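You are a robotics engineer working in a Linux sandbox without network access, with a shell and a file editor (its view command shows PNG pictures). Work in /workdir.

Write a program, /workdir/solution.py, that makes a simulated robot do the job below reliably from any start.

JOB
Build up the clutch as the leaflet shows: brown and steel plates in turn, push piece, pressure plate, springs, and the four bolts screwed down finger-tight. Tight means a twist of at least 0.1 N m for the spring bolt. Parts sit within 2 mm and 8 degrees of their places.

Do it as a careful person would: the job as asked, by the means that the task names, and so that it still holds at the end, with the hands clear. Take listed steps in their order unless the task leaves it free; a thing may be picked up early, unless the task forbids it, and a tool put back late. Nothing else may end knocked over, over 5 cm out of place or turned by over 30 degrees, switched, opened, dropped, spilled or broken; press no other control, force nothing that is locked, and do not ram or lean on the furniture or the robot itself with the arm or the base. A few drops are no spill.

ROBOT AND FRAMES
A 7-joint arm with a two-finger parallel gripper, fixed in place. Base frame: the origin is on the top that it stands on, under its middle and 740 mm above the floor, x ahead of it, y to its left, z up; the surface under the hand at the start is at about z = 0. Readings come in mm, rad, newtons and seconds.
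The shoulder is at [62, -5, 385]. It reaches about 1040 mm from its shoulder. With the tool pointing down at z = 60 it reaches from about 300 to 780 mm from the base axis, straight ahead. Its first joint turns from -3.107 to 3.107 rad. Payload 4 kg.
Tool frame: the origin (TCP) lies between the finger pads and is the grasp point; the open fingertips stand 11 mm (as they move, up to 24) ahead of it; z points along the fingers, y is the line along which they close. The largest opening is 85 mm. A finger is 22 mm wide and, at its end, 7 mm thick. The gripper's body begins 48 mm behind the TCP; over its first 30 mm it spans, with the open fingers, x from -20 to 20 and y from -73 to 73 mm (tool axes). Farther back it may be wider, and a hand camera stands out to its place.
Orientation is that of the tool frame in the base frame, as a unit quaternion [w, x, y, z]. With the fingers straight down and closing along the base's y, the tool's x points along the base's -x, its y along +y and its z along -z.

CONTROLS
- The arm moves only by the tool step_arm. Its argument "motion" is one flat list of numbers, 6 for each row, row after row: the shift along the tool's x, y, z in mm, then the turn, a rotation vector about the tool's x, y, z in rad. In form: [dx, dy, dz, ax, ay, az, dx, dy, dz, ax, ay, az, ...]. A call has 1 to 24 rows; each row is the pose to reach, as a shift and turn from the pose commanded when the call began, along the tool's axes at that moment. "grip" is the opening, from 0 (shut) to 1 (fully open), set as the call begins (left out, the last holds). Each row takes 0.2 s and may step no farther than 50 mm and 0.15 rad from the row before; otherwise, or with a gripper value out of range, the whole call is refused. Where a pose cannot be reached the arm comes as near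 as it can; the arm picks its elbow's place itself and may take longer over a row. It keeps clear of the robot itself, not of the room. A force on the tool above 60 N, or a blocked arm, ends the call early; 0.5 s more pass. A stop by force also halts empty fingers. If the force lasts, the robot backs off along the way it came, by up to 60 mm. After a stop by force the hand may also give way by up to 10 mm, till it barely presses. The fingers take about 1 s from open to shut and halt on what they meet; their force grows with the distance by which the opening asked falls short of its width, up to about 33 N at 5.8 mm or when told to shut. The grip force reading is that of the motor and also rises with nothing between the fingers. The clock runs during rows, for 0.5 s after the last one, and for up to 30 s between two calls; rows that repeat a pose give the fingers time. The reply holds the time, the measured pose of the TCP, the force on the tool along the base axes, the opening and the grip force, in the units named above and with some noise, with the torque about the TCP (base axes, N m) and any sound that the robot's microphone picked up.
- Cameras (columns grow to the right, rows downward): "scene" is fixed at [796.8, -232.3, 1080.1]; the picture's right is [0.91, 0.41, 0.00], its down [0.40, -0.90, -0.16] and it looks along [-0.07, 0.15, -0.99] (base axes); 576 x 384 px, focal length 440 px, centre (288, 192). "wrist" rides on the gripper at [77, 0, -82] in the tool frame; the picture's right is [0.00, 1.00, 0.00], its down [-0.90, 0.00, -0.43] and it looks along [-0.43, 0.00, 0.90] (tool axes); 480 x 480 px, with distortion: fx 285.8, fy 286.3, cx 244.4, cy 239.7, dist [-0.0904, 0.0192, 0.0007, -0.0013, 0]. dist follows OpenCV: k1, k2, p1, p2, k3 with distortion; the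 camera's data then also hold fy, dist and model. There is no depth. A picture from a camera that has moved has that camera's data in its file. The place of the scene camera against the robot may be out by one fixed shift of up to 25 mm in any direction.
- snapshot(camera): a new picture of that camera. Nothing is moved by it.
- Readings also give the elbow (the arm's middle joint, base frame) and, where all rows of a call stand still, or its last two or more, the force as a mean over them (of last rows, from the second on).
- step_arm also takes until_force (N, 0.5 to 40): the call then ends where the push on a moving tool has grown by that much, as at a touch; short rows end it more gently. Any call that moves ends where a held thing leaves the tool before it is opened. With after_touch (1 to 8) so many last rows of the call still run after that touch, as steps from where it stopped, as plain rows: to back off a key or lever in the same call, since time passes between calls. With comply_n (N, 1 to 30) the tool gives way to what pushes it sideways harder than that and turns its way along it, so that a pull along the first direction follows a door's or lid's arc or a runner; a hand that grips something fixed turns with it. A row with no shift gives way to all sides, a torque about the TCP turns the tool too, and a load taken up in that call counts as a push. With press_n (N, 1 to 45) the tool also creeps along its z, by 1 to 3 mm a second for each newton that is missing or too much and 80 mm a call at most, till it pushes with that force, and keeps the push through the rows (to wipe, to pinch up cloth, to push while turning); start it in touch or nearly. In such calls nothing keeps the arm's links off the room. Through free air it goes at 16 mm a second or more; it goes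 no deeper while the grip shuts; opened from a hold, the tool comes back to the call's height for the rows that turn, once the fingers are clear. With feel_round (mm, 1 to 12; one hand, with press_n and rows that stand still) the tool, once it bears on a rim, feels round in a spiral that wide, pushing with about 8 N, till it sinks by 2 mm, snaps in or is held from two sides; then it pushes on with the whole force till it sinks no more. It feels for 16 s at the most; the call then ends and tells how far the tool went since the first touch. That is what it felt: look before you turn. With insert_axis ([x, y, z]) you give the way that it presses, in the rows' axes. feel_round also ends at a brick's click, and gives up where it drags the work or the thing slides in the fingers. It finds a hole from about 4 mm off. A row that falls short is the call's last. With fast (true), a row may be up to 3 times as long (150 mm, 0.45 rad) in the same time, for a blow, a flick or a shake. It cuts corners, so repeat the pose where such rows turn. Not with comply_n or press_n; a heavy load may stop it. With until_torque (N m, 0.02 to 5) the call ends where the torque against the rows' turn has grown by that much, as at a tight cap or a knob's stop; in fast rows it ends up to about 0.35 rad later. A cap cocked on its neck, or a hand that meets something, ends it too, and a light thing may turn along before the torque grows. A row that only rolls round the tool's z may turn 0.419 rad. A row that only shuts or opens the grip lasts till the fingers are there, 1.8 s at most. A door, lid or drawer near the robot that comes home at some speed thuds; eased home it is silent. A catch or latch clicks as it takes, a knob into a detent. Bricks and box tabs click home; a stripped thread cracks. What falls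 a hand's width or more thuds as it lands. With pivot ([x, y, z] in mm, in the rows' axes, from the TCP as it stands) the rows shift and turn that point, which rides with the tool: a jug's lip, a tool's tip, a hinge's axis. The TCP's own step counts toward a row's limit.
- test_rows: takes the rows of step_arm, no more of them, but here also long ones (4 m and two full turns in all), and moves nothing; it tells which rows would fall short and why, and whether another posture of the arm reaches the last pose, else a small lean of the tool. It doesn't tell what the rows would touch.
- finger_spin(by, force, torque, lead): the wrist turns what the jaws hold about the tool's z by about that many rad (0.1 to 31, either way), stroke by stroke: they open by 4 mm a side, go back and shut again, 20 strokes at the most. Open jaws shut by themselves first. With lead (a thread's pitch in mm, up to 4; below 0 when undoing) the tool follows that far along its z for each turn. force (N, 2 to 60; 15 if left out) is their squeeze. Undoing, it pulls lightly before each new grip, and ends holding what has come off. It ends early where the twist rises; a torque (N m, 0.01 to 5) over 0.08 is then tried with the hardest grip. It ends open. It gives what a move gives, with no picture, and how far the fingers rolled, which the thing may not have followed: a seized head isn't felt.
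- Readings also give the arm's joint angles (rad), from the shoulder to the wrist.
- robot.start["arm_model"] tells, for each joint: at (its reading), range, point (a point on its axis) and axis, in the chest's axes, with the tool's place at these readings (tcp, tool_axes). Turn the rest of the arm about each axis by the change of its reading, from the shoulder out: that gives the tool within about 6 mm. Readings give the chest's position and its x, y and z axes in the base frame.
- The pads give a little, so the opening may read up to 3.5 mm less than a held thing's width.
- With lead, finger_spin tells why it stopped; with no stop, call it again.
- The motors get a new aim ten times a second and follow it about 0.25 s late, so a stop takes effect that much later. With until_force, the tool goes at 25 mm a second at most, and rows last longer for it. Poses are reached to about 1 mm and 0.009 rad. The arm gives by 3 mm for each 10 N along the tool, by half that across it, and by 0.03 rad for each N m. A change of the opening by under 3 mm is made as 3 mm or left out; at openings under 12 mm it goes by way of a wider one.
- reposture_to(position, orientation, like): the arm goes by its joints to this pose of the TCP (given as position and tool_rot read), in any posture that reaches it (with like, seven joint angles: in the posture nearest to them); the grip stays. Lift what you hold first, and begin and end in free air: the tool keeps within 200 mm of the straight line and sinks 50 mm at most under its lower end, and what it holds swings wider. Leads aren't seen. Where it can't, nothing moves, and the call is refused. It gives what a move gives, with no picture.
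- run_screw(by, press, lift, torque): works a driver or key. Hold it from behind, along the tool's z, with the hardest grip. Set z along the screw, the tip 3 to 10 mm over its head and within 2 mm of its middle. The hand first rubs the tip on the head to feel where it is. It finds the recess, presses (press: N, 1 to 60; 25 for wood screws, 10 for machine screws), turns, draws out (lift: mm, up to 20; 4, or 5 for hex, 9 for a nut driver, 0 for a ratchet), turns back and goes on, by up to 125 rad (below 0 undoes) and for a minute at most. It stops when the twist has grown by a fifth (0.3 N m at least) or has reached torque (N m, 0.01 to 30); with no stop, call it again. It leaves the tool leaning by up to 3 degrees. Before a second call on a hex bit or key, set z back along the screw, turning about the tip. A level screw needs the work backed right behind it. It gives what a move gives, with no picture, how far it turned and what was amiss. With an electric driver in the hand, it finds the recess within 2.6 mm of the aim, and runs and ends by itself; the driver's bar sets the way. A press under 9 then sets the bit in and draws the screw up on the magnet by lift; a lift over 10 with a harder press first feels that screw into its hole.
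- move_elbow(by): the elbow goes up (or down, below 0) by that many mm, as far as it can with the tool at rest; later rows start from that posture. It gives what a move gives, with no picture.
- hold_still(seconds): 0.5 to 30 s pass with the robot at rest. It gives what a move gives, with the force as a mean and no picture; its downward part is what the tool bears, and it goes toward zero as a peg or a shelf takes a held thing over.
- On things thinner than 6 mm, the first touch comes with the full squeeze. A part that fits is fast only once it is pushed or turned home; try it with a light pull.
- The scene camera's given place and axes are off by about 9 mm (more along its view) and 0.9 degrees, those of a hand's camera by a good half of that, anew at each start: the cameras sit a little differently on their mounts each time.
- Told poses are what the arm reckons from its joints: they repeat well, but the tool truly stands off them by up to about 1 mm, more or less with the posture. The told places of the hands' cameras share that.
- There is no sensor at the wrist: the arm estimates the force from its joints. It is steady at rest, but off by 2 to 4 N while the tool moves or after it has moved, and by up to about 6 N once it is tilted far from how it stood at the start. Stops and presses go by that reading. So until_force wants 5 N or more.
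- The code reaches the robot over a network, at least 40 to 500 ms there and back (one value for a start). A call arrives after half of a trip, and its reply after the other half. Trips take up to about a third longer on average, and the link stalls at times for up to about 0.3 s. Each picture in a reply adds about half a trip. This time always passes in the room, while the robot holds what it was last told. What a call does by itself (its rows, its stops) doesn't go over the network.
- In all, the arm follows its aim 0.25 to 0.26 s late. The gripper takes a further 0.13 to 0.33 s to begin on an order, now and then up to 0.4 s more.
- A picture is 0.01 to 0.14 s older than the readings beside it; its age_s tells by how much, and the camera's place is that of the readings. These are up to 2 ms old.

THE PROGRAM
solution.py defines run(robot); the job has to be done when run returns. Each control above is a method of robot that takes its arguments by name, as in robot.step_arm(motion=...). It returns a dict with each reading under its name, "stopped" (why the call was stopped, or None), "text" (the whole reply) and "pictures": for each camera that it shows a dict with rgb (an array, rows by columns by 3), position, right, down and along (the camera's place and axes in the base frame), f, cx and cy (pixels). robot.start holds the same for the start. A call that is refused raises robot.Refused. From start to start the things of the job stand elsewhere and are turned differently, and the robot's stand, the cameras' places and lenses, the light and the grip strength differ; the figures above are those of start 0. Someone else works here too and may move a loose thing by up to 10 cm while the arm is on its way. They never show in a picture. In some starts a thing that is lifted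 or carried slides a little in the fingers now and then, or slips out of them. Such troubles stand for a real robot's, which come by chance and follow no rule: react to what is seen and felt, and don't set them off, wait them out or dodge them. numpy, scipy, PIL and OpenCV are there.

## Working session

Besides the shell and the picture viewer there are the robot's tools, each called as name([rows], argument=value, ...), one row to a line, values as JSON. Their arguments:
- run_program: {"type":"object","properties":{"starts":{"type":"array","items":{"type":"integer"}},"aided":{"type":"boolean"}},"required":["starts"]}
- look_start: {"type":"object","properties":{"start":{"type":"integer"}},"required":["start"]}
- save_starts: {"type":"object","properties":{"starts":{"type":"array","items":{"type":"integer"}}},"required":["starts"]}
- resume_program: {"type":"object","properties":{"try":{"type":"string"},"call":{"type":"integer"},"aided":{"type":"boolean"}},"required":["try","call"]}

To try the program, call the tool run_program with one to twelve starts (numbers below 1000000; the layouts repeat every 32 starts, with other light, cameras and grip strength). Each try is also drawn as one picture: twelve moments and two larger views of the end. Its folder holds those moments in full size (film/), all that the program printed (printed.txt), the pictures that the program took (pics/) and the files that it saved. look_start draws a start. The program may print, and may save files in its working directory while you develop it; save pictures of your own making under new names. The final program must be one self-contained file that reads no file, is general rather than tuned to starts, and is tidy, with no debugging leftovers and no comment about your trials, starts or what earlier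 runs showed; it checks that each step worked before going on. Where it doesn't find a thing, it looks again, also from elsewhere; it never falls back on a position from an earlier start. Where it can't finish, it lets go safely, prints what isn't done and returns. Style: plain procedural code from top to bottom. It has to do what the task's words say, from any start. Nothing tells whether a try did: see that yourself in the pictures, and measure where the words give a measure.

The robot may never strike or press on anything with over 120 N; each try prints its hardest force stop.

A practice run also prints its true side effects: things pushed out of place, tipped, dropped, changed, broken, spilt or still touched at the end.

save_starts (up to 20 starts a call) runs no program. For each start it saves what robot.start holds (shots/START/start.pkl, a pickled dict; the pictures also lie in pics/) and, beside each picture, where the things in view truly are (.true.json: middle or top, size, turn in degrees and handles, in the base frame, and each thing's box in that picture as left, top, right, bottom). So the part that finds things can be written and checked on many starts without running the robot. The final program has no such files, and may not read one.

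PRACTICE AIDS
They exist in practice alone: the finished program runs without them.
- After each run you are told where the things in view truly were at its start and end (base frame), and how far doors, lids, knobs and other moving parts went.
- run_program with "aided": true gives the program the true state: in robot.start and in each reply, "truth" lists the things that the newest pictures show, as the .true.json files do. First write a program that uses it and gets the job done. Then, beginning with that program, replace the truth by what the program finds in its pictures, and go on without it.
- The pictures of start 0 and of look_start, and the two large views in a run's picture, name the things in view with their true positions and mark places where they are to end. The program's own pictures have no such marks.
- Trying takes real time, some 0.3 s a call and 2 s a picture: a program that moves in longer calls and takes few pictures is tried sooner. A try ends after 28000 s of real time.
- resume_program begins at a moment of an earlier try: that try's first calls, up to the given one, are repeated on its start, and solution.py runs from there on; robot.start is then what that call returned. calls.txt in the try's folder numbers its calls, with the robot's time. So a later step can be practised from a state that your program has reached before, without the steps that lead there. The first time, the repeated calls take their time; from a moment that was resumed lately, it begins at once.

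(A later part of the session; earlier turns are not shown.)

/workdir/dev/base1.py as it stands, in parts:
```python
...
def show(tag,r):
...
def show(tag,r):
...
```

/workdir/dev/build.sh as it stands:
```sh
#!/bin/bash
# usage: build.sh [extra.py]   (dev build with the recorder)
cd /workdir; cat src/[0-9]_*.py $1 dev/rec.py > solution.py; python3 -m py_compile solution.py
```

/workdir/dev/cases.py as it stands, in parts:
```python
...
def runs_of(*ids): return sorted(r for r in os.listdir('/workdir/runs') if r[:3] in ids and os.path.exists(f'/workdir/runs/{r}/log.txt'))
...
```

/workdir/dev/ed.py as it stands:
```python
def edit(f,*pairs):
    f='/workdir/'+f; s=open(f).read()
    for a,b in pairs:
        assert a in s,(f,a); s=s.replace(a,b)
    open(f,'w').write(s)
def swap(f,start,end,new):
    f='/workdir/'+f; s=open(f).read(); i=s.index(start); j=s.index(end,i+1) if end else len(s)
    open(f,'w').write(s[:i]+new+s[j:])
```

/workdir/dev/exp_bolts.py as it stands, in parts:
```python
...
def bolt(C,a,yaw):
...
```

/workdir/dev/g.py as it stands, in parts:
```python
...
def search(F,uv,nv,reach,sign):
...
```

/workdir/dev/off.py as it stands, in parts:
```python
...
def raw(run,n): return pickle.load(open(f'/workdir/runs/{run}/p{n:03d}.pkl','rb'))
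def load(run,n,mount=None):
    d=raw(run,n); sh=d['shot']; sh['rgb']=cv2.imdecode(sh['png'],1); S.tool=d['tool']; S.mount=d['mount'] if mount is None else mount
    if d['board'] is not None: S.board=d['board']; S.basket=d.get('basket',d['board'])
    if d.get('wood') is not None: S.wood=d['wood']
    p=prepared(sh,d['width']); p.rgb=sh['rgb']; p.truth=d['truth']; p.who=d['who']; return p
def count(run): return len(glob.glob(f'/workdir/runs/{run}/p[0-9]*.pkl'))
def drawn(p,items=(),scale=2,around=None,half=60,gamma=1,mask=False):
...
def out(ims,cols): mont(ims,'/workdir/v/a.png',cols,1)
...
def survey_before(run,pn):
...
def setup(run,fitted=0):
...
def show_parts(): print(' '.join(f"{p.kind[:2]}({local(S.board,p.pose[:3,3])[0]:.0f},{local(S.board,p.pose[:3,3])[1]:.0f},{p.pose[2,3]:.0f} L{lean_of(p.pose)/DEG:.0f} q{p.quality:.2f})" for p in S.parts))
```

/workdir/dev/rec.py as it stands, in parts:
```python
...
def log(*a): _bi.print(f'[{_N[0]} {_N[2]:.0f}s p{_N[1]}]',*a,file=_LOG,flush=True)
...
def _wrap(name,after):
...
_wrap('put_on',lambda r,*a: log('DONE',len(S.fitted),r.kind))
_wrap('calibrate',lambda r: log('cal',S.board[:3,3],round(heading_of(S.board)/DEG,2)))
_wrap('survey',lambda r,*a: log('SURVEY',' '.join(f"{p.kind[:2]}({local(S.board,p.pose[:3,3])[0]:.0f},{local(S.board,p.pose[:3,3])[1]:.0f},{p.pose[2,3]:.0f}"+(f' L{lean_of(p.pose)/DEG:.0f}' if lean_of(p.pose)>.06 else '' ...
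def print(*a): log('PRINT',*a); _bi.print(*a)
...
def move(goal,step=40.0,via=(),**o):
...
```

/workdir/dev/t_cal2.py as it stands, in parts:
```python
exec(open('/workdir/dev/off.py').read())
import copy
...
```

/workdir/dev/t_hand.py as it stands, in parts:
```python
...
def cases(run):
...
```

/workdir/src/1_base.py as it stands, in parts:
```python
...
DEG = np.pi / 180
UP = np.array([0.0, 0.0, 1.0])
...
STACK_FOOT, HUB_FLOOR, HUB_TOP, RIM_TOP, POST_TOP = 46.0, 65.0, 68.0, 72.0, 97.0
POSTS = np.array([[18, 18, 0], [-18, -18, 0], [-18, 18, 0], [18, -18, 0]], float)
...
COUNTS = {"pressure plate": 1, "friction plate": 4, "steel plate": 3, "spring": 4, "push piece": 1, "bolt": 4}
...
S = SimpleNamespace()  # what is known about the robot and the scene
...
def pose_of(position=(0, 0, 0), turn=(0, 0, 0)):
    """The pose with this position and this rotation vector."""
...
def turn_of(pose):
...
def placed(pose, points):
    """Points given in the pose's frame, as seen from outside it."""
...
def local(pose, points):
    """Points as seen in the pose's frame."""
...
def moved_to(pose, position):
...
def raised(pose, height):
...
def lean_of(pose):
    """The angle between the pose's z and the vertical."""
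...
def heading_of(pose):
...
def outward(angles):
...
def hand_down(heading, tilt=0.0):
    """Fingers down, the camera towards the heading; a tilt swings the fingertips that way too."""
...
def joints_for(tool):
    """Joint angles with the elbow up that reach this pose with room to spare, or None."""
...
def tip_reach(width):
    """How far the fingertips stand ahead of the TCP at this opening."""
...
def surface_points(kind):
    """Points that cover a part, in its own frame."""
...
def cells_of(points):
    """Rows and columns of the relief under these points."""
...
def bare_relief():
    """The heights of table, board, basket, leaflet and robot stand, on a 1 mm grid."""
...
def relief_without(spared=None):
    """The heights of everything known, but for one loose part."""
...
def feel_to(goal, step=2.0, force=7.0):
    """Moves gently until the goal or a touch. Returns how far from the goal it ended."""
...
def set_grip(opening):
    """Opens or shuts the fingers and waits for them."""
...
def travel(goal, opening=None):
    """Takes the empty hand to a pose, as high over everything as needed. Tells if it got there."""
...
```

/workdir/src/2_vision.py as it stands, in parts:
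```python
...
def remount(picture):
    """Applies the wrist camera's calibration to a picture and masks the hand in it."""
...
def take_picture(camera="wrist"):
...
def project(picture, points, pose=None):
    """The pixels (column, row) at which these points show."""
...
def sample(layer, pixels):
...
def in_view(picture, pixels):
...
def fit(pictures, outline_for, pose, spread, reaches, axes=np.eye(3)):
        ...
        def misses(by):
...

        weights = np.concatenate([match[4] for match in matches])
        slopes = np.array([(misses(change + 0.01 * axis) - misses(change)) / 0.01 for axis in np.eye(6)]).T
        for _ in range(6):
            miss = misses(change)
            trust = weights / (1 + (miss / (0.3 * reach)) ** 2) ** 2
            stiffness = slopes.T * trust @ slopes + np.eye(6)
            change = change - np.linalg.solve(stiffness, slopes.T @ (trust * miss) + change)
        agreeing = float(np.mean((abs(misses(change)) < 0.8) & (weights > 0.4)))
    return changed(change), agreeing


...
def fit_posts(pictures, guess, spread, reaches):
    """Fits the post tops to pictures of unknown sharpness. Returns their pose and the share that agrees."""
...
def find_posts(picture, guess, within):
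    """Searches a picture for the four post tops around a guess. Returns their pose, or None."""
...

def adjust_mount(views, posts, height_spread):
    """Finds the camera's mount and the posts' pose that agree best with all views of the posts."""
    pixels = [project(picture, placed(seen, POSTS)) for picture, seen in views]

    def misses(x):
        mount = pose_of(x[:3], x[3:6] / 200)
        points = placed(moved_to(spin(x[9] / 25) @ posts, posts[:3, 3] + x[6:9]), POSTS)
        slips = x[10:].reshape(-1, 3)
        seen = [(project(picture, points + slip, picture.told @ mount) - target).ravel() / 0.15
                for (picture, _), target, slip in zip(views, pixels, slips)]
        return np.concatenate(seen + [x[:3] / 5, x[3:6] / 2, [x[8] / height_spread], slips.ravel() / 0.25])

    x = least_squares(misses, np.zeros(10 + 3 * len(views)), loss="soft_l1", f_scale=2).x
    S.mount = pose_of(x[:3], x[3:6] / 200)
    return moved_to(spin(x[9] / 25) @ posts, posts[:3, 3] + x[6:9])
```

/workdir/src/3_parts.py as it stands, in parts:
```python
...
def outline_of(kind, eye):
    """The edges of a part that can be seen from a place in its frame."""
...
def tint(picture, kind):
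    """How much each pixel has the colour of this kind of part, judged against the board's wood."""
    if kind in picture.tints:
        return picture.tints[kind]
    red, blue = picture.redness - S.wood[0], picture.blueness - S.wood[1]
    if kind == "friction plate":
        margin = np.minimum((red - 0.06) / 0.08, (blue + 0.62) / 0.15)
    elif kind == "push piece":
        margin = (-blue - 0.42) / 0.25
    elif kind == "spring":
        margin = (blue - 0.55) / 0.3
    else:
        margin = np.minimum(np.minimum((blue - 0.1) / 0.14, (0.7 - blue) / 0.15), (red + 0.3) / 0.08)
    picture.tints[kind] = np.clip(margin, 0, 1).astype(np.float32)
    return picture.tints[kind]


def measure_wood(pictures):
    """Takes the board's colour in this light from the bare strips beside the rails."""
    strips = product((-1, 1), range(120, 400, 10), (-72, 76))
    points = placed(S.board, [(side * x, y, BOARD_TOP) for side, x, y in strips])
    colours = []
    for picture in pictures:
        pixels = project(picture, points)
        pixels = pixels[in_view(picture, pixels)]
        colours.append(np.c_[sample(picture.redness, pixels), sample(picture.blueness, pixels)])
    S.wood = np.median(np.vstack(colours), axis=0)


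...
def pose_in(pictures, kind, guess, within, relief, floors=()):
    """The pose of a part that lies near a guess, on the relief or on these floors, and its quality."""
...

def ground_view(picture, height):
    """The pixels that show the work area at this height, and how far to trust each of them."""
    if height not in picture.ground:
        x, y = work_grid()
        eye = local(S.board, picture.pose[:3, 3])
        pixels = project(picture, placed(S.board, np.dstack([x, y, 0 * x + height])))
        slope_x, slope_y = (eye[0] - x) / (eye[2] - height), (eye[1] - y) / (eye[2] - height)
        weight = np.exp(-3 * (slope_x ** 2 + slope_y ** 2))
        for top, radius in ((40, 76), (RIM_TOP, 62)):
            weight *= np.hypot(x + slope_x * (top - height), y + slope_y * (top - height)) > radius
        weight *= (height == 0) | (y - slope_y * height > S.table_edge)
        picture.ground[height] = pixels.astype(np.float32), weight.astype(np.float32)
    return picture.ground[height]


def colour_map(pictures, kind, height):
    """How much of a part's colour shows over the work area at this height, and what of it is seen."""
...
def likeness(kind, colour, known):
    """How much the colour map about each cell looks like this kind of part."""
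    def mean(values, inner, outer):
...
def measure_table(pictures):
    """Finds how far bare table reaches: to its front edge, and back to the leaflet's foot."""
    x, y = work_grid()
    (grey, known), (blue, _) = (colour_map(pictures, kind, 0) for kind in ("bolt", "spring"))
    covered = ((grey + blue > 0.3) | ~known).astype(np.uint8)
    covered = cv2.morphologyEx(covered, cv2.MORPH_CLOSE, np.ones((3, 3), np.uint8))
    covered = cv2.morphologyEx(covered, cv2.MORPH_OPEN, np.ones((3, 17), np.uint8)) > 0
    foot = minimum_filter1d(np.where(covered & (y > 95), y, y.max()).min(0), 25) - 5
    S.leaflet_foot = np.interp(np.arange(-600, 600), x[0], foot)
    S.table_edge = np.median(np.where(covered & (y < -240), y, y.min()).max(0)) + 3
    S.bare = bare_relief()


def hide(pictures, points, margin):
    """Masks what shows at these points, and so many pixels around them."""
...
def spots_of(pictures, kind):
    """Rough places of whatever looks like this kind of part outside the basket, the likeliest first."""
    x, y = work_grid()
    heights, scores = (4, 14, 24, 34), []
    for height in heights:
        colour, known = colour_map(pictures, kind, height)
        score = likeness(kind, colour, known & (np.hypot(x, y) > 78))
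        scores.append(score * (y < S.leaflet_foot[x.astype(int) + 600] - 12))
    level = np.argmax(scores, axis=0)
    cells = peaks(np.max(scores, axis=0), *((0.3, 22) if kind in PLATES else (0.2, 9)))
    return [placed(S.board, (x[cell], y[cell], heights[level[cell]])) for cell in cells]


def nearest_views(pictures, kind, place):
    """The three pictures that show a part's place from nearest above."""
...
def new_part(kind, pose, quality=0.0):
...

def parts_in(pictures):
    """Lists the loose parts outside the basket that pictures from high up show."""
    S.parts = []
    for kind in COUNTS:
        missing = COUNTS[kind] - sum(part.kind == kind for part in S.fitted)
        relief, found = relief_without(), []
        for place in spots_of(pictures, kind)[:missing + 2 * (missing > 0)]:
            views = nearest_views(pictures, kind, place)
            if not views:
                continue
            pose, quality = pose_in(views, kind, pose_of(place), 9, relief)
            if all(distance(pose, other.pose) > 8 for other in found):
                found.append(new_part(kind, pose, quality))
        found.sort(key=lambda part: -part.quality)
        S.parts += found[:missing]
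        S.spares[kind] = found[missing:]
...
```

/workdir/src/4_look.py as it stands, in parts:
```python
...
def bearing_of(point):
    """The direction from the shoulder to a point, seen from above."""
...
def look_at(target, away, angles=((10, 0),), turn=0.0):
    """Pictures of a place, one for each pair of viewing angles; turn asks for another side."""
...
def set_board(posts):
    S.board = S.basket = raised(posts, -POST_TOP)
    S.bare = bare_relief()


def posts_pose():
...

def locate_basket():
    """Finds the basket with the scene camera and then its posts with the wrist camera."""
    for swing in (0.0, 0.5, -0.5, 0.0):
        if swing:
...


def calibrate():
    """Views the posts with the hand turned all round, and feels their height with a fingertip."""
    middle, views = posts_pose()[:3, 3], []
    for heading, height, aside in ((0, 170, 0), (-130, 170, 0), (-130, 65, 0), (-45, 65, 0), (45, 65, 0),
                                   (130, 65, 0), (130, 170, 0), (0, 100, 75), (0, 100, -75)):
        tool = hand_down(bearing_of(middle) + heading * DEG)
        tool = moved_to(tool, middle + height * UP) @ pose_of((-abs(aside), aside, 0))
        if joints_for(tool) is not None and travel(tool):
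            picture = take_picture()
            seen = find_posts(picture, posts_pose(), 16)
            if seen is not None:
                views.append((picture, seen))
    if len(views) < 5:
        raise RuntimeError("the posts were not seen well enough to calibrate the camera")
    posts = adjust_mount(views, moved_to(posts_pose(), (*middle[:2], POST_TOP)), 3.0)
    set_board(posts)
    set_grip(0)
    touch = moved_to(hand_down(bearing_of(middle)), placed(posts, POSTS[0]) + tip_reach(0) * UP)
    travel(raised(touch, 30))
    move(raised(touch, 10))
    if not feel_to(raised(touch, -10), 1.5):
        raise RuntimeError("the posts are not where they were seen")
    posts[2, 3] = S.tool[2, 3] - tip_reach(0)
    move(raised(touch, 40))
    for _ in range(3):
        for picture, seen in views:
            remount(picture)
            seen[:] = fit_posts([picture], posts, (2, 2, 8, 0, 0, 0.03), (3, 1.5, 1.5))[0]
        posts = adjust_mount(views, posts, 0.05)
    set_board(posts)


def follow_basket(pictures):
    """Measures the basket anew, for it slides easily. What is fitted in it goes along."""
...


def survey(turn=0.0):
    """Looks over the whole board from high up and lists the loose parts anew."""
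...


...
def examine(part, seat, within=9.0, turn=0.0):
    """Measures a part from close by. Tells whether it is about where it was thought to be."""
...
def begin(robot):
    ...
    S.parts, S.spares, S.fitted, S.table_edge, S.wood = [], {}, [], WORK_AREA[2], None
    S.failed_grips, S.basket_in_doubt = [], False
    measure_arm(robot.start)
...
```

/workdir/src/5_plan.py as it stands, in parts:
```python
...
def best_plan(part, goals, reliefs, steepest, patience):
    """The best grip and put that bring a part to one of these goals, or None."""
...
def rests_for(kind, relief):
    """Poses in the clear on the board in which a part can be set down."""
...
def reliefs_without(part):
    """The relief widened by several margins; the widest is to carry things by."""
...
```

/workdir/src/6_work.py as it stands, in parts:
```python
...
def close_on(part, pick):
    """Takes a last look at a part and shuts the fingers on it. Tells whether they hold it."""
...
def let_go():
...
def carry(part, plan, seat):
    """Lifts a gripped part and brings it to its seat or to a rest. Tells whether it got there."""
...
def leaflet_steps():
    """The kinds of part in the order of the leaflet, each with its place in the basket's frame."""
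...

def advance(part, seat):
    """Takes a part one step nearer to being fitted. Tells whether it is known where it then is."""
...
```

```bash
cd /workdir; cat > /tmp/e.py <<'E'
exec(open('/workdir/dev/ed.py').read())
edit('src/2_vision.py',
('''        agreeing = float(np.mean((abs(misses(change)) < 0.8) & (weights > 0.4)))
''','''        agreeing = float(np.sum((abs(misses(change)) < 0.8) & (weights > 0.4)) / max(len(weights), 45))
'''))
edit('src/3_parts.py',
('''(red + 0.3) / 0.08)
''','''(red + 0.3) / 0.08)
    if kind == "bolt":
        margin = np.minimum(margin, (picture.light - S.wood[2] + 1.2) / 0.3)
'''),
('''        colours.append(np.c_[sample(picture.redness, pixels), sample(picture.blueness, pixels)])
    S.wood = np.median(np.vstack(colours), axis=0)
''','''        colours.append([sample(layer, pixels) for layer in (picture.redness, picture.blueness, picture.light)])
    S.wood = np.median(np.hstack(colours), axis=1)
'''),
('for kind in ("bolt", "spring"))','for kind in ("steel plate", "spring"))'),
('''    heights, scores = (4, 14, 24, 34), []
    for height in heights:
        colour, known = colour_map(pictures, kind, height)
        score = likeness(kind, colour, known & (np.hypot(x, y) > 78))
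        scores.append(score * (y < S.leaflet_foot[x.astype(int) + 600] - 12))
''','''    stand_x, stand_y, _ = local(S.board, S.shoulder)
    possible = (y < S.leaflet_foot[x.astype(int) + 600] - 12) & (np.hypot(x - stand_x, y - stand_y) > 220)
    heights, scores = (4, 14, 24, 34), []
    for height in heights:
        colour, known = colour_map(pictures, kind, height)
        scores.append(likeness(kind, colour, known & (np.hypot(x, y) > 78)) * possible)
'''))
edit('src/4_look.py',
('''    """Views the posts with the hand turned all round, and feels their height with a fingertip."""''',
 '''    """Calibrates the wrist camera on the posts, with the hand turned all round. Returns the views."""'''),
('''    posts = adjust_mount(views, moved_to(posts_pose(), (*middle[:2], POST_TOP)), 3.0)
    set_board(posts)
    set_grip(0)
    touch = moved_to(hand_down(bearing_of(middle)), placed(posts, POSTS[0]) + tip_reach(0) * UP)
    travel(raised(touch, 30))
    move(raised(touch, 10))
    if not feel_to(raised(touch, -10), 1.5):
        raise RuntimeError("the posts are not where they were seen")
    posts[2, 3] = S.tool[2, 3] - tip_reach(0)
    move(raised(touch, 40))
    for _ in range(3):
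        for picture, seen in views:
            remount(picture)
            seen[:] = fit_posts([picture], posts, (2, 2, 8, 0, 0, 0.03), (3, 1.5, 1.5))[0]
        posts = adjust_mount(views, posts, 0.05)
    set_board(posts)
''','''    adjust_to(views, POST_TOP)
    return views


def adjust_to(views, height):
    """Brings the camera's mount and the board into agreement with views of posts that end at this height."""
    posts = moved_to(S.board, (*S.board[:2, 3], height))
    for _ in range(3):
        posts = adjust_mount(views, posts)
        for picture, seen in views:
            remount(picture)
            seen[:] = fit_posts([picture], posts, (2, 2, 8, 0, 0, 0.03), (3, 1.5, 1.5))[0]
    set_board(adjust_mount(views, posts))


def feel_height(views):
    """Feels a post's top with a fingertip, and corrects the calibration and all heights by it."""
    top = placed(posts_pose(), POSTS[0])
    touch = moved_to(hand_down(bearing_of(top)), top + tip_reach(0) * UP)
    if not travel(raised(touch, 30), 0) or move(raised(touch, 10)) or not feel_to(raised(touch, -10), 1.5):
        raise RuntimeError("the posts are not where they were seen")
    rise = S.tool[2, 3] - touch[2, 3]
    move(raised(touch, 40))
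    adjust_to(views, top[2] + rise)
    for part in S.parts:
        part.pose = raised(part.pose, rise)
'''))
edit('src/2_vision.py',
('def adjust_mount(views, posts, height_spread):','def adjust_mount(views, posts):'),
('[x[8] / height_spread]','[x[8] / 0.05]'))
edit('src/6_work.py',
('''def advance(part, seat):''','''def teeters(bolt):
    """Whether a standing bolt is propped by its washer on an edge, so that any jolt may topple it."""
    under = S.bare[cells_of(bolt.pose[:3, 3] + 9 * outward(np.arange(0, 6.2, 0.3)))]
    return lean_of(bolt.pose) < 45 * DEG and under.min() + 6 < bolt.pose[2, 3] < under.max() + 2


def steady(bolt):
    """Stands a bolt upright in the clear on the board. Tells whether it is known where it then is."""
    seat = posts_pose()
    if not examine(bolt, seat):
        return False
    reliefs = reliefs_without(bolt)
    goals = [(pose, 0.0, 0.0) for pose in rests_for("bolt", reliefs[0]) if lean_of(pose) < 0.01]
    plan = best_plan(bolt, goals, reliefs, 70 * DEG, 40)
    if plan is not None and close_on(bolt, plan) and carry(bolt, plan, seat):
        let_go()
    return examine(bolt, seat)


def advance(part, seat):'''),
('''        calibrate()
        survey()
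''','''        views = calibrate()
        survey()
        if not all(steady(part) for part in S.parts if part.kind == "bolt" and teeters(part)):
            survey()
        feel_height(views)
'''))
edit('dev/rec.py',("_wrap('calibrate',lambda r: log('cal',S.board[:3,3],round(heading_of(S.board)/DEG,2)))",
"_wrap('adjust_to',lambda r,*a: log('cal',S.board[:3,3],round(heading_of(S.board)/DEG,2),'mount',S.mount[:3,3],turn_of(S.mount)/DEG))\n_wrap('steady',lambda r,b: log('STEADY',r))"))
edit('dev/off.py',("S.wood=d['wood']","S.wood=d['wood'] if len(d['wood'])>2 else np.r_[d['wood'],S.wood[2] if getattr(S,'wood',None) is not None else 0]"))
E
python3 /tmp/e.py; dev/build.sh; sed -n '/^def adjust_mount/,$p' src/2_vision.py; cat dev/t_survey.py | head -40; cat dev/t_cal2.py | head -30
```

```text
def adjust_mount(views, posts):
    """Finds the camera's mount and the posts' pose that agree best with all views of the posts."""
    pixels = [project(picture, placed(seen, POSTS)) for picture, seen in views]

    def misses(x):
        mount = pose_of(x[:3], x[3:6] / 200)
        points = placed(moved_to(spin(x[9] / 25) @ posts, posts[:3, 3] + x[6:9]), POSTS)
        slips = x[10:].reshape(-1, 3)
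        seen = [(project(picture, points + slip, picture.told @ mount) - target).ravel() / 0.15
                for (picture, _), target, slip in zip(views, pixels, slips)]
        return np.concatenate(seen + [x[:3] / 5, x[3:6] / 2, [x[8] / 0.05], slips.ravel() / 0.25])

    x = least_squares(misses, np.zeros(10 + 3 * len(views)), loss="soft_l1", f_scale=2).x
    S.mount = pose_of(x[:3], x[3:6] / 200)
    return moved_to(spin(x[9] / 25) @ posts, posts[:3, 3] + x[6:9])


exec(open('/workdir/dev/off.py').read())
MID={'bolt':-2,'push piece':1.5,'pressure plate':12}
for run in RUNS[int(sys.argv[1])::2]:
    P=overview_of(run); T=truth_of(run); measure_wood(P); t0=time.time(); measure_table(P); parts_in(P); s=''
    for k in COUNTS:
        s+=' | '+k[:4]
        for f in S.parts+S.spares[k]:
            if f.kind==k:
                c=placed(f.pose,[0,0,MID.get(k,0)]); t=min((t for t in T if N[t['name']]==k),key=lambda t:np.linalg.norm(c-t['centre'])); d=np.linalg.norm(c-t['centre'])
                s+=(' ' if any(f is x for x in S.parts) else ' spare')+f'{f.quality:.2f}'+((f'/{d:.0f}' if d>2 else '')+(f'L{lean_of(f.pose)/DEG:.0f}v{t["tilt"]}' if abs(lean_of(f.pose)/DEG-t['tilt'])>4 else '') if d<15 else str(local(S.board,c).round().astype(int))+f'L{lean_of(f.pose)/DEG:.0f}')
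    print(run[9:],f'{time.time()-t0:.1f}s',S.table_edge,s)
exec(open('/workdir/dev/off.py').read())
import copy
def adj(views,posts,fs,cs):
    pixels=[project(p,placed(s,POSTS)) for p,s in views]
    def misses(x):
        mount=pose_of(x[:3],x[3:6]/200); pts=placed(moved_to(spin(x[9]/25)@posts,posts[:3,3]+x[6:9]),POSTS); slips=x[13:].reshape(-1,3)
        seen=[((project(p,pts+s,p.told@mount)-p.centre)*(1+x[10]/100)+p.centre+x[11:13]-t).ravel()/.15 for (p,_),t,s in zip(views,pixels,slips)]
        return np.concatenate(seen+[x[:3]/5,x[3:6]/2,[x[8]/.05,x[10]/fs],x[11:13]/cs,slips.ravel()/.25])
    r=least_squares(misses,np.zeros(13+3*len(views)),loss='soft_l1',f_scale=2); return r.x[:13],r.cost
for run in sys.argv[1:]:
    ns=[n for n in range(count(run)) if 'calibrate' in raw(run,n)['who']]
    d=raw(run,ns[-1]+1); M=d['mount']; B=d['board']; V=[]
    for n in ns:
        p=load(run,n,M); S.board=B
        V.append((p,fit([p],post_outline,posts_pose(),(2,2,4,0,0,.03),(3,1.5,1.5))[0]))
    print(run,M[:3,3])
    for fs,cs in((.001,.001),(1,.001),(1,3)):
        x,c=adj(V,posts_pose(),fs,cs); print('   ',x[:6],x[10:13],round(c,1))
```

```bash
cd /workdir; cat > /tmp/e.py <<'E'
exec(open('/workdir/dev/ed.py').read())
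swap('src/4_look.py','def calibrate():','def adjust_to(','''def views_of_posts():
    """Pictures taken with the hand turned all round, each with the posts' pose as it shows there."""
    middle, views = posts_pose()[:3, 3], []
    for heading, height, aside in ((0, 170, 0), (-130, 170, 0), (-130, 65, 0), (-45, 65, 0), (45, 65, 0),
                                   (130, 65, 0), (130, 170, 0), (0, 100, 75), (0, 100, -75)):
        tool = hand_down(bearing_of(middle) + heading * DEG)
        tool = moved_to(tool, middle + height * UP) @ pose_of((-abs(aside), aside, 0))
        if joints_for(tool) is not None and travel(tool):
            picture = take_picture()
            seen = find_posts(picture, posts_pose(), 16)
            if seen is not None:
                views.append((picture, seen))
    return views


''')
swap('src/4_look.py','def feel_height(','def follow_basket(','''def calibrate():
    """Finds the basket and calibrates the wrist camera on its posts. Returns the views of them."""
    for _ in range(2):
        locate_basket()
        views = views_of_posts()
        if len(views) >= 5:
            adjust_to(views, POST_TOP)
            return views
    raise RuntimeError("the posts were not seen well enough to calibrate the camera")


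''')
edit('src/4_look.py',
('''    S.board = S.basket = raised(posts, -POST_TOP)
    S.bare = bare_relief()
''','''    """Places board and basket by the post tops."""
    S.board = S.basket = raised(posts, -POST_TOP)
    S.bare, S.basket_in_doubt = bare_relief(), True
'''),
('''def survey(turn=0.0):''','''def feel_height(views):
    """Feels a post's top with a fingertip, and corrects the calibration and all heights by it."""
    for post in POSTS:
        top = placed(posts_pose(), post)
        touch = moved_to(hand_down(bearing_of(top)), top + tip_reach(0) * UP)
        felt = travel(raised(touch, 30), 0) and not move(raised(touch, 10)) and feel_to(raised(touch, -10), 1.5)
        rise = S.tool[2, 3] - touch[2, 3]
        move(raised(S.aim, 40))
        if felt:
            adjust_to(views, top[2] + rise)
            for part in S.parts:
                part.pose = raised(part.pose, rise)
            return
        follow_basket(look_at(top, 205))
    raise RuntimeError("the posts are not where they were seen")


def survey(turn=0.0):'''),
('S.failed_grips, S.basket_in_doubt = [], False','S.failed_grips, S.basket_in_doubt = [], True'))
edit('src/6_work.py',('''        locate_basket()
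        views = calibrate()''','''        views = calibrate()'''))
E
python3 /tmp/e.py; dev/build.sh; export OMP_NUM_THREADS=1; cat > dev/t_sv.py <<'E'
exec(open('/workdir/dev/cases.py').read())
for run in runs_of(*sys.argv[1].split(',')):
    ns=[n for n in range(count(run)-1) if 'survey' in raw(run,n)['who'] and 'survey' not in raw(run,n+1)['who']]
    setup(run); P=survey_before(run,ns[0]+1); parts_in(P)
    print(run[4:],{k[:2]:n for k in COUNTS if (n:=sum(p.kind==k and p.measured for p in S.parts))!=COUNTS[k]},'minq',round(min(p.quality for p in S.parts),2),
      'teeter',[local(S.board,p.pose[:3,3]).round(1).tolist() for p in S.parts if p.kind=='bolt' and teeters(p)],
      'near',[round(p.pose[2,3]-S.board[2,3],1) for p in S.parts if p.kind=='bolt' and -241<local(S.board,p.pose[:3,3])[1]<-228],
      'spare',[(k[:2],round(p.quality,2)) for k in COUNTS for p in S.spares[k] if p.quality>.4],flush=True)
    if run=='025_start60':
        S.fitted=[new_part(k,S.basket@pose_of(pl),1) for k,pl in leaflet_steps()[:16]]
        for n in ns[1:4]: parts_in(survey_before(run,n+1)); show_parts()
E
time python3 dev/t_sv.py 025,023
```

```text
start1029 {'st': 2, 'bo': 3} minq 0.39 teeter [] near [np.float64(15.4)] spare []
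start1032 {} minq 0.73 teeter [] near [np.float64(14.3)] spare [('bo', 0.5), ('bo', 0.42)]
start1034 {} minq 0.67 teeter [] near [np.float64(16.0), np.float64(15.2)] spare [('bo', 0.57)]
start1038 {} minq 0.59 teeter [] near [] spare [('bo', 0.58), ('bo', 0.49)]
start1040 {} minq 0.64 teeter [] near [np.float64(12.0)] spare [('bo', 0.44), ('bo', 0.44)]
start1041 {} minq 0.58 teeter [] near [np.float64(16.1)] spare [('bo', 0.43)]
start1044 {} minq 0.73 teeter [] near [] spare []
start1049 {} minq 0.63 teeter [[-19.8, -223.9, 28.5]] near [] spare []
start1055 {} minq 0.64 teeter [] near [] spare [('bo', 0.43)]
start39 {} minq 0.52 teeter [] near [np.float64(15.3)] spare [('bo', 0.47)]
start47 {} minq 0.68 teeter [] near [] spare [('bo', np.float64(0.48))]
start50 {} minq 0.57 teeter [] near [] spare [('bo', np.float64(0.41))]
start51 {} minq 0.73 teeter [] near [np.float64(15.7), np.float64(16.2)] spare []
start53 {} minq 0.73 teeter [] near [np.float64(16.2), np.float64(16.2)] spare []
start54 {} minq 0.6 teeter [] near [np.float64(14.9)] spare []
start55 {} minq 0.66 teeter [] near [np.float64(15.4)] spare [('bo', 0.48), ('bo', np.float64(0.44))]
start58 {} minq 0.56 teeter [] near [np.float64(15.5), np.float64(14.8)] spare [('bo', 0.48)]
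start60 {} minq 0.73 teeter [[90.4, -223.2, 27.0]] near [np.float64(15.3)] spare [('bo', 0.53), ('bo', 0.49)]
bo(82,144,27 L124 q0.53)
bo(178,159,22 L115 q0.53)
bo(80,139,34 L128 q0.54)
start61 {} minq 0.72 teeter [] near [] spare [('bo', np.float64(0.46))]
Still running in the background as job /tmp/bash_jobs.1000/9587e121b4ce (pid 10766).
```

```bash
cd /workdir; sleep 45; cat /tmp/bash_jobs.1000/9587e121b4ce/stdout | tail -2; grep -m1 SURVEY runs/023_start1029/log.txt; export OMP_NUM_THREADS=1; python3 - <<'E'
exec(open('/workdir/dev/cases.py').read())
run='025_start60'; setup(run); print(S.leaflet_foot[200:1000:40])
ims=[]
P=survey_before(run,137)
for c in ((82,144,27),(178,159,22)):
    c=placed(S.board,c)
    foot=placed(S.board,np.c_[np.arange(-600,600),S.leaflet_foot,np.zeros(1200)][::4])
    for p in nearest_views(P,'bolt',c)[:2]: ims.append(drawn(p,[(c,(255,0,0)),(foot,(0,255,0))],2,c,100))
run='023_start1029'; setup(run); P=survey_before(run,int(re.search(r'p(\d+)\] SURVEY',open(f'/workdir/runs/{run}/log.txt').read())[1])); parts_in(P); show_parts()
for part in S.parts:
    if not part.measured:
        ims.append(drawn(nearest_views(P,'bolt',part.pose[:3,3]+(40,0,0))[0],[(placed(part.pose,surface_points(part.kind)[::40]),(255,0,0))],2,part.pose[:3,3],100,mask=True))
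out(ims,3)
E
```

```text
start61 {} minq 0.72 teeter [] near [] spare [('bo', np.float64(0.46))]
start62 {} minq 0.68 teeter [[-89.4, -221.2, 28.5]] near [np.float64(15.8)] spare [('bo', 0.47), ('bo', 0.45)]
[48 90s p20] SURVEY pr(180,8,23) fr(-329,-148,25) fr(-180,9,24) fr(-180,-148,24) fr(-329,8,24) st(330,-147,23) st(330,9,24) st(180,-147,23) sp(-75,-151,25) sp(6,-164,26) sp(53,-161,26) sp(100,35,27) pu(0,-109,30 L5) bo(49,-245,15) bo(-34,-239,15) bo(129,-247,14) bo(-112,-212,21 L115)
[173. 173. 173. 173. 173. 153. 123. 123. 127. 131. 135. 139. 143. 147. 153. 157. 161. 167. 173. 173.]
pr(180,8,23 L0 q0.72) fr(-329,-148,25 L0 q0.91) fr(-180,9,24 L0 q0.87) fr(-180,-148,24 L1 q0.87) fr(-329,8,24 L0 q0.82) st(330,-147,23 L0 q0.91) st(180,-147,23 L0 q0.82) sp(-75,-151,25 L0 q0.70) sp(6,-164,26 L0 q0.67) sp(53,-161,26 L0 q0.66) sp(100,35,27 L0 q0.62) pu(0,-109,28 L4 q0.70) bo(49,-245,15 L0 q0.75) bo(-34,-239,15 L0 q0.73) bo(129,-247,14 L0 q0.73) bo(322,-38,23 L63 q0.39)
```

View /workdir/v/a.png

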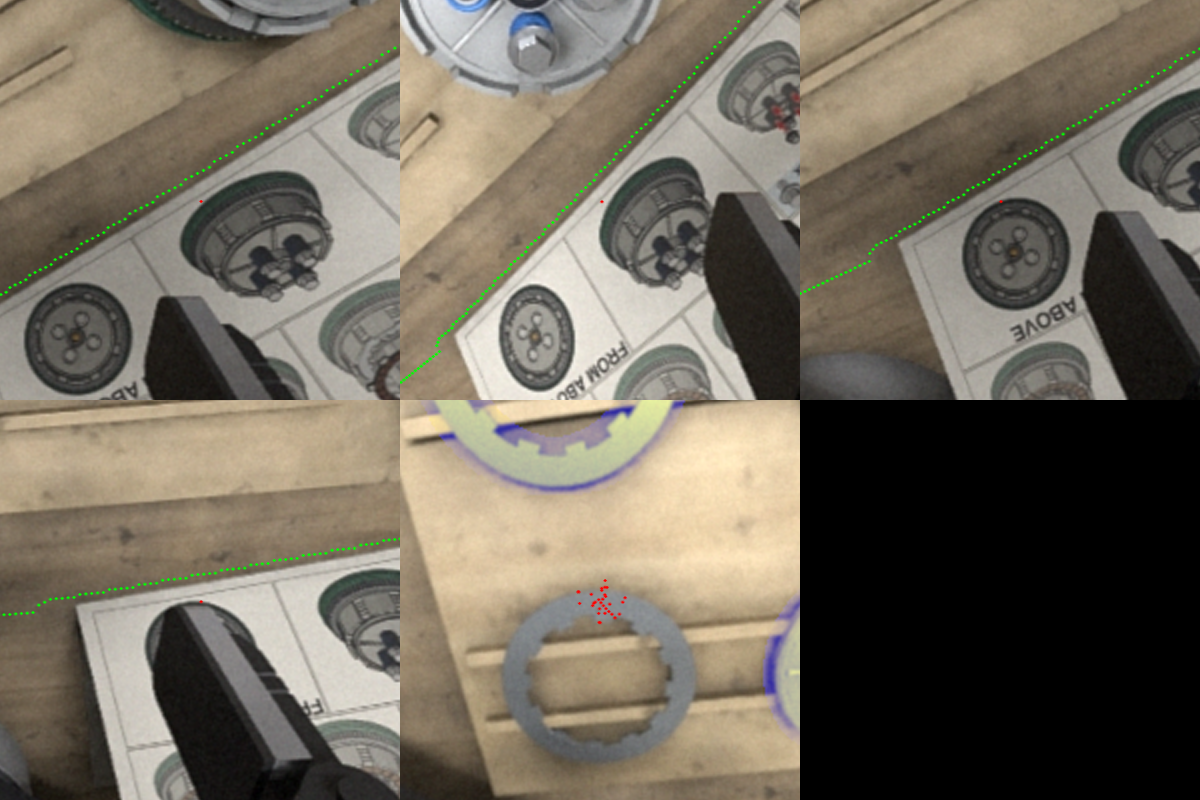

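```bash
cd /workdir; cat > /tmp/e.py <<'E'
exec(open('/workdir/dev/ed.py').read())
edit('src/3_parts.py',
('''    stand_x, stand_y, _ = local(S.board, S.shoulder)
    possible = (y < S.leaflet_foot[x.astype(int) + 600] - 12) & (np.hypot(x - stand_x, y - stand_y) > 220)
''',''),
('''        scores.append(likeness(kind, colour, known & (np.hypot(x, y) > 78)) * possible)
''','''        scores.append(likeness(kind, colour, known & (np.hypot(x, y) > 78)) * on_table(x, y + 12))
'''),
('''        weight *= (height == 0) | (y - slope_y * height > S.table_edge)
''','''        if height:
            weight *= on_table(x - slope_x * height, y - slope_y * height)
'''),
('''def ground_view(picture, height):''','''def on_table(x, y):
    """Which of these places in the board frame lie between the table's front edge and the leaflet."""
    return (y > S.table_edge) & (y < np.interp(x, np.arange(-600, 600), S.leaflet_foot))


def ground_view(picture, height):'''))
E
python3 /tmp/e.py; dev/build.sh; export OMP_NUM_THREADS=1; sed -i "s/^for run in runs_of(\*sys.argv\[1\].split(','))/for run in sys.argv[1:]/; s/'near',.*p.pose\[:3,3\])\[1\]<-228\],//" dev/t_sv.py; time python3 dev/t_sv.py 025_start60 023_start1029 025_start62 025_start39 025_start47 021_start5 021_start16 021_start24 021_start2 025_start54
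```

```text
start60 {} minq 0.73 teeter [[90.4, -223.2, 27.0]] spare []



start1029 {} minq 0.62 teeter [] spare []
start62 {} minq 0.68 teeter [[-89.4, -221.2, 28.5]] spare [('bo', 0.47), ('bo', 0.45)]
start39 {} minq 0.52 teeter [] spare [('bo', 0.47)]
start47 {} minq 0.68 teeter [] spare [('bo', 0.49)]
start5 {} minq 0.61 teeter [] spare []
start16 {} minq 0.6 teeter [] spare [('bo', np.float64(0.5)), ('bo', 0.45)]
start24 {} minq 0.66 teeter [] spare []
start2 {} minq 0.59 teeter [] spare [('bo', 0.58)]
start54 {} minq 0.6 teeter [] spare []
real	4m37.312s
user	4m22.520s
sys	0m2.816s
```

```bash
cd /workdir; export OMP_NUM_THREADS=1; cat > /tmp/t.py <<'E'
exec(open('/workdir/dev/cases.py').read())
ims=[]
for run in ('021_start2','021_start16','023_start1034','023_start1038','025_start39'):
    ns=[n for n in range(count(run)-1) if 'survey' in raw(run,n)['who'] and 'survey' not in raw(run,n+1)['who']]
    setup(run); P=survey_before(run,ns[0]+1); parts_in(P); P=survey_before(run,ns[0]+1)
    f=lambda p:f"({local(S.board,p.pose[:3,3]).round().astype(int).tolist()} L{lean_of(p.pose)/DEG:.0f} {p.quality:.2f})"
    print(run,*[f(p) for p in S.parts if p.kind=='bolt'],'| spare',*[f(p) for p in S.spares['bolt']],flush=True)
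    for p in S.spares['bolt'][:1]+[q for q in S.parts if q.kind=='bolt'][-1:]:
        v=nearest_views(P,'bolt',p.pose[:3,3])[0]; ims.append(drawn(v,[(placed(p.pose,outline_of('bolt',local(p.pose,v.pose[:3,3]))[:,:3]),(255,0,0))],4,p.pose[:3,3],30))
out(ims,4)
E
python3 /tmp/t.py
```

```text
021_start2 ([-22, -203, 31] L0 0.75) ([-157, -248, 16] L5 0.71) ([114, -245, 11] L115 0.62) ([-72, -258, 11] L115 0.59) | spare ([183, -111, 21] L71 0.58)
021_start16 ([38, -249, 17] L0 0.80) ([147, -246, 17] L0 0.74) ([-127, -207, 25] L180 0.73) ([159, -182, 27] L111 0.60) | spare ([90, -243, 12] L175 0.50) ([-136, -197, 20] L77 0.45)
023_start1034 ([-7, -246, 16] L0 0.84) ([-43, -239, 16] L0 0.80) ([-108, -241, 15] L0 0.76) ([113, -210, 23] L113 0.75) | spare ([-41, -238, 24] L140 0.57)
023_start1038 ([-39, -249, 15] L0 0.84) ([24, -242, 16] L0 0.80) ([-105, -250, 15] L0 0.79) ([-60, -204, 31] L0 0.59) | spare ([178, -111, 21] L71 0.58) ([-33, -246, 28] L8 0.49)
025_start39 ([-94, -248, 16] L0 0.80) ([2, -244, 15] L0 0.79) ([-137, -238, 15] L0 0.73) ([68, -249, 7] L5 0.52) | spare ([6, -243, 24] L0 0.47) ([43, -174, 31] L16 0.17)
```

View /workdir/v/a.png

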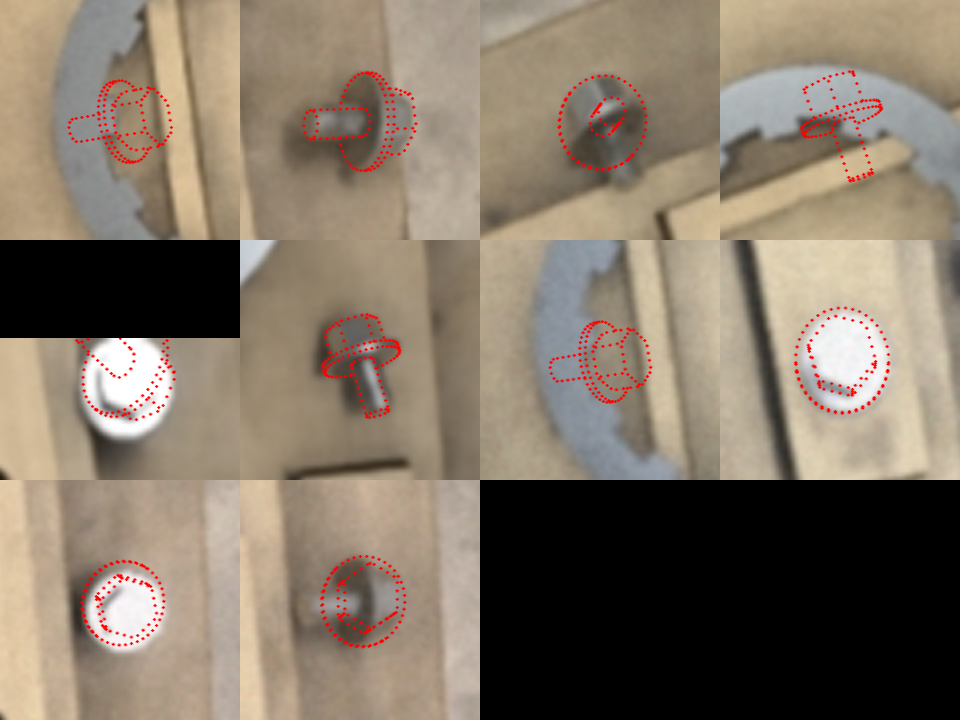

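```bash
cd /workdir; cat > /tmp/e.py <<'E'
exec(open('/workdir/dev/ed.py').read())
swap('src/3_parts.py','def parts_in(pictures):',None,'''def sighting(pictures, kind, place, relief):
    """What pictures from high up show at a place, taken for a part of this kind."""
    views = nearest_views(pictures, kind, place)
    if not views:
        return new_part(kind, pose_of(place))
    pose, quality = pose_in(views, kind, pose_of(place), 9, relief)
    shown = max(in_view(view, project(view, placed(pose, surface_points(kind)))).mean() for view in views)
    return new_part(kind, pose, quality * min(1.0, shown / 0.75))


def parts_in(pictures):
    """Lists the loose parts outside the basket that pictures from high up show."""
    S.parts = []
    for kind in COUNTS:
        missing = COUNTS[kind] - sum(part.kind == kind for part in S.fitted)
        places = spots_of(pictures, kind)[:missing + 2] if missing else []
        relief, found = relief_without(), []
        for part in sorted((sighting(pictures, kind, place, relief) for place in places), key=lambda p: -p.quality):
            if part.quality and all(np.linalg.norm((part.pose - other.pose)[:2, 3]) > 12 for other in found):
                found.append(part)
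        S.parts += found[:missing]
        S.spares[kind] = found[missing:]
        for part in found[:missing]:
            if part.measured and kind != "spring":
                hide(pictures, placed(part.pose, surface_points(kind)), 4)


''')
E
python3 /tmp/e.py; dev/build.sh; export OMP_NUM_THREADS=1; sed -i "s/^    print(run,/    print(run,len(S.parts),round(min(p.quality for p in S.parts if p.kind!='bolt'),2),/; s/'025_start39')/'025_start39','023_start1029','021_start5','025_start62')/" /tmp/t.py; python3 /tmp/t.py
```

```text
021_start2 17 0.68 ([-22, -203, 31] L0 0.75) ([-157, -248, 16] L5 0.71) ([114, -245, 11] L115 0.62) ([-72, -258, 11] L115 0.59) | spare ([183, -111, 21] L71 0.13)
021_start16 17 0.7 ([38, -249, 17] L0 0.80) ([147, -246, 17] L0 0.74) ([-127, -207, 25] L180 0.73) ([90, -243, 12] L175 0.50) | spare ([-136, -197, 20] L77 0.32) ([159, -182, 27] L111 0.10)
023_start1034 17 0.67 ([-7, -246, 16] L0 0.84) ([-43, -239, 16] L0 0.80) ([-108, -241, 15] L0 0.76) ([113, -210, 23] L113 0.75) | spare
023_start1038 17 0.61 ([-39, -249, 15] L0 0.84) ([24, -242, 16] L0 0.80) ([-105, -250, 15] L0 0.79) ([-60, -204, 31] L0 0.59) | spare ([178, -111, 21] L71 0.14)
025_start39 17 0.66 ([-94, -248, 16] L0 0.80) ([2, -244, 15] L0 0.79) ([-137, -238, 15] L0 0.73) ([68, -249, 7] L5 0.52) | spare ([43, -174, 31] L16 0.17)
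023_start1029 17 0.62 ([49, -245, 16] L0 0.75) ([-34, -239, 15] L0 0.73) ([129, -247, 15] L0 0.73) ([-112, -212, 22] L115 0.67) | spare ([127, 36, 22] L63 0.06)
021_start5 17 0.61 ([130, -248, 15] L0 0.76) ([50, -246, 15] L0 0.75) ([-112, -213, 21] L112 0.70) ([-33, -240, 14] L0 0.70) | spare ([103, 30, 40] L172 0.24)
025_start62 17 0.72 ([91, 106, 14] L0 0.85) ([-45, -248, 15] L0 0.82) ([76, -240, 16] L0 0.82) ([-89, -221, 28] L0 0.68) | spare
```

```bash
cd /workdir; sed -i 's/if part.quality and all(np.linalg.norm((part.pose - other.pose)/if all(np.linalg.norm((part.pose - other.pose)/' src/3_parts.py; dev/build.sh; awk 'length>116{print FILENAME":"FNR": "length}' src/*.py; rm -rf runs/026_* runs/027_* runs/028_*
```

```text
(no output)
```

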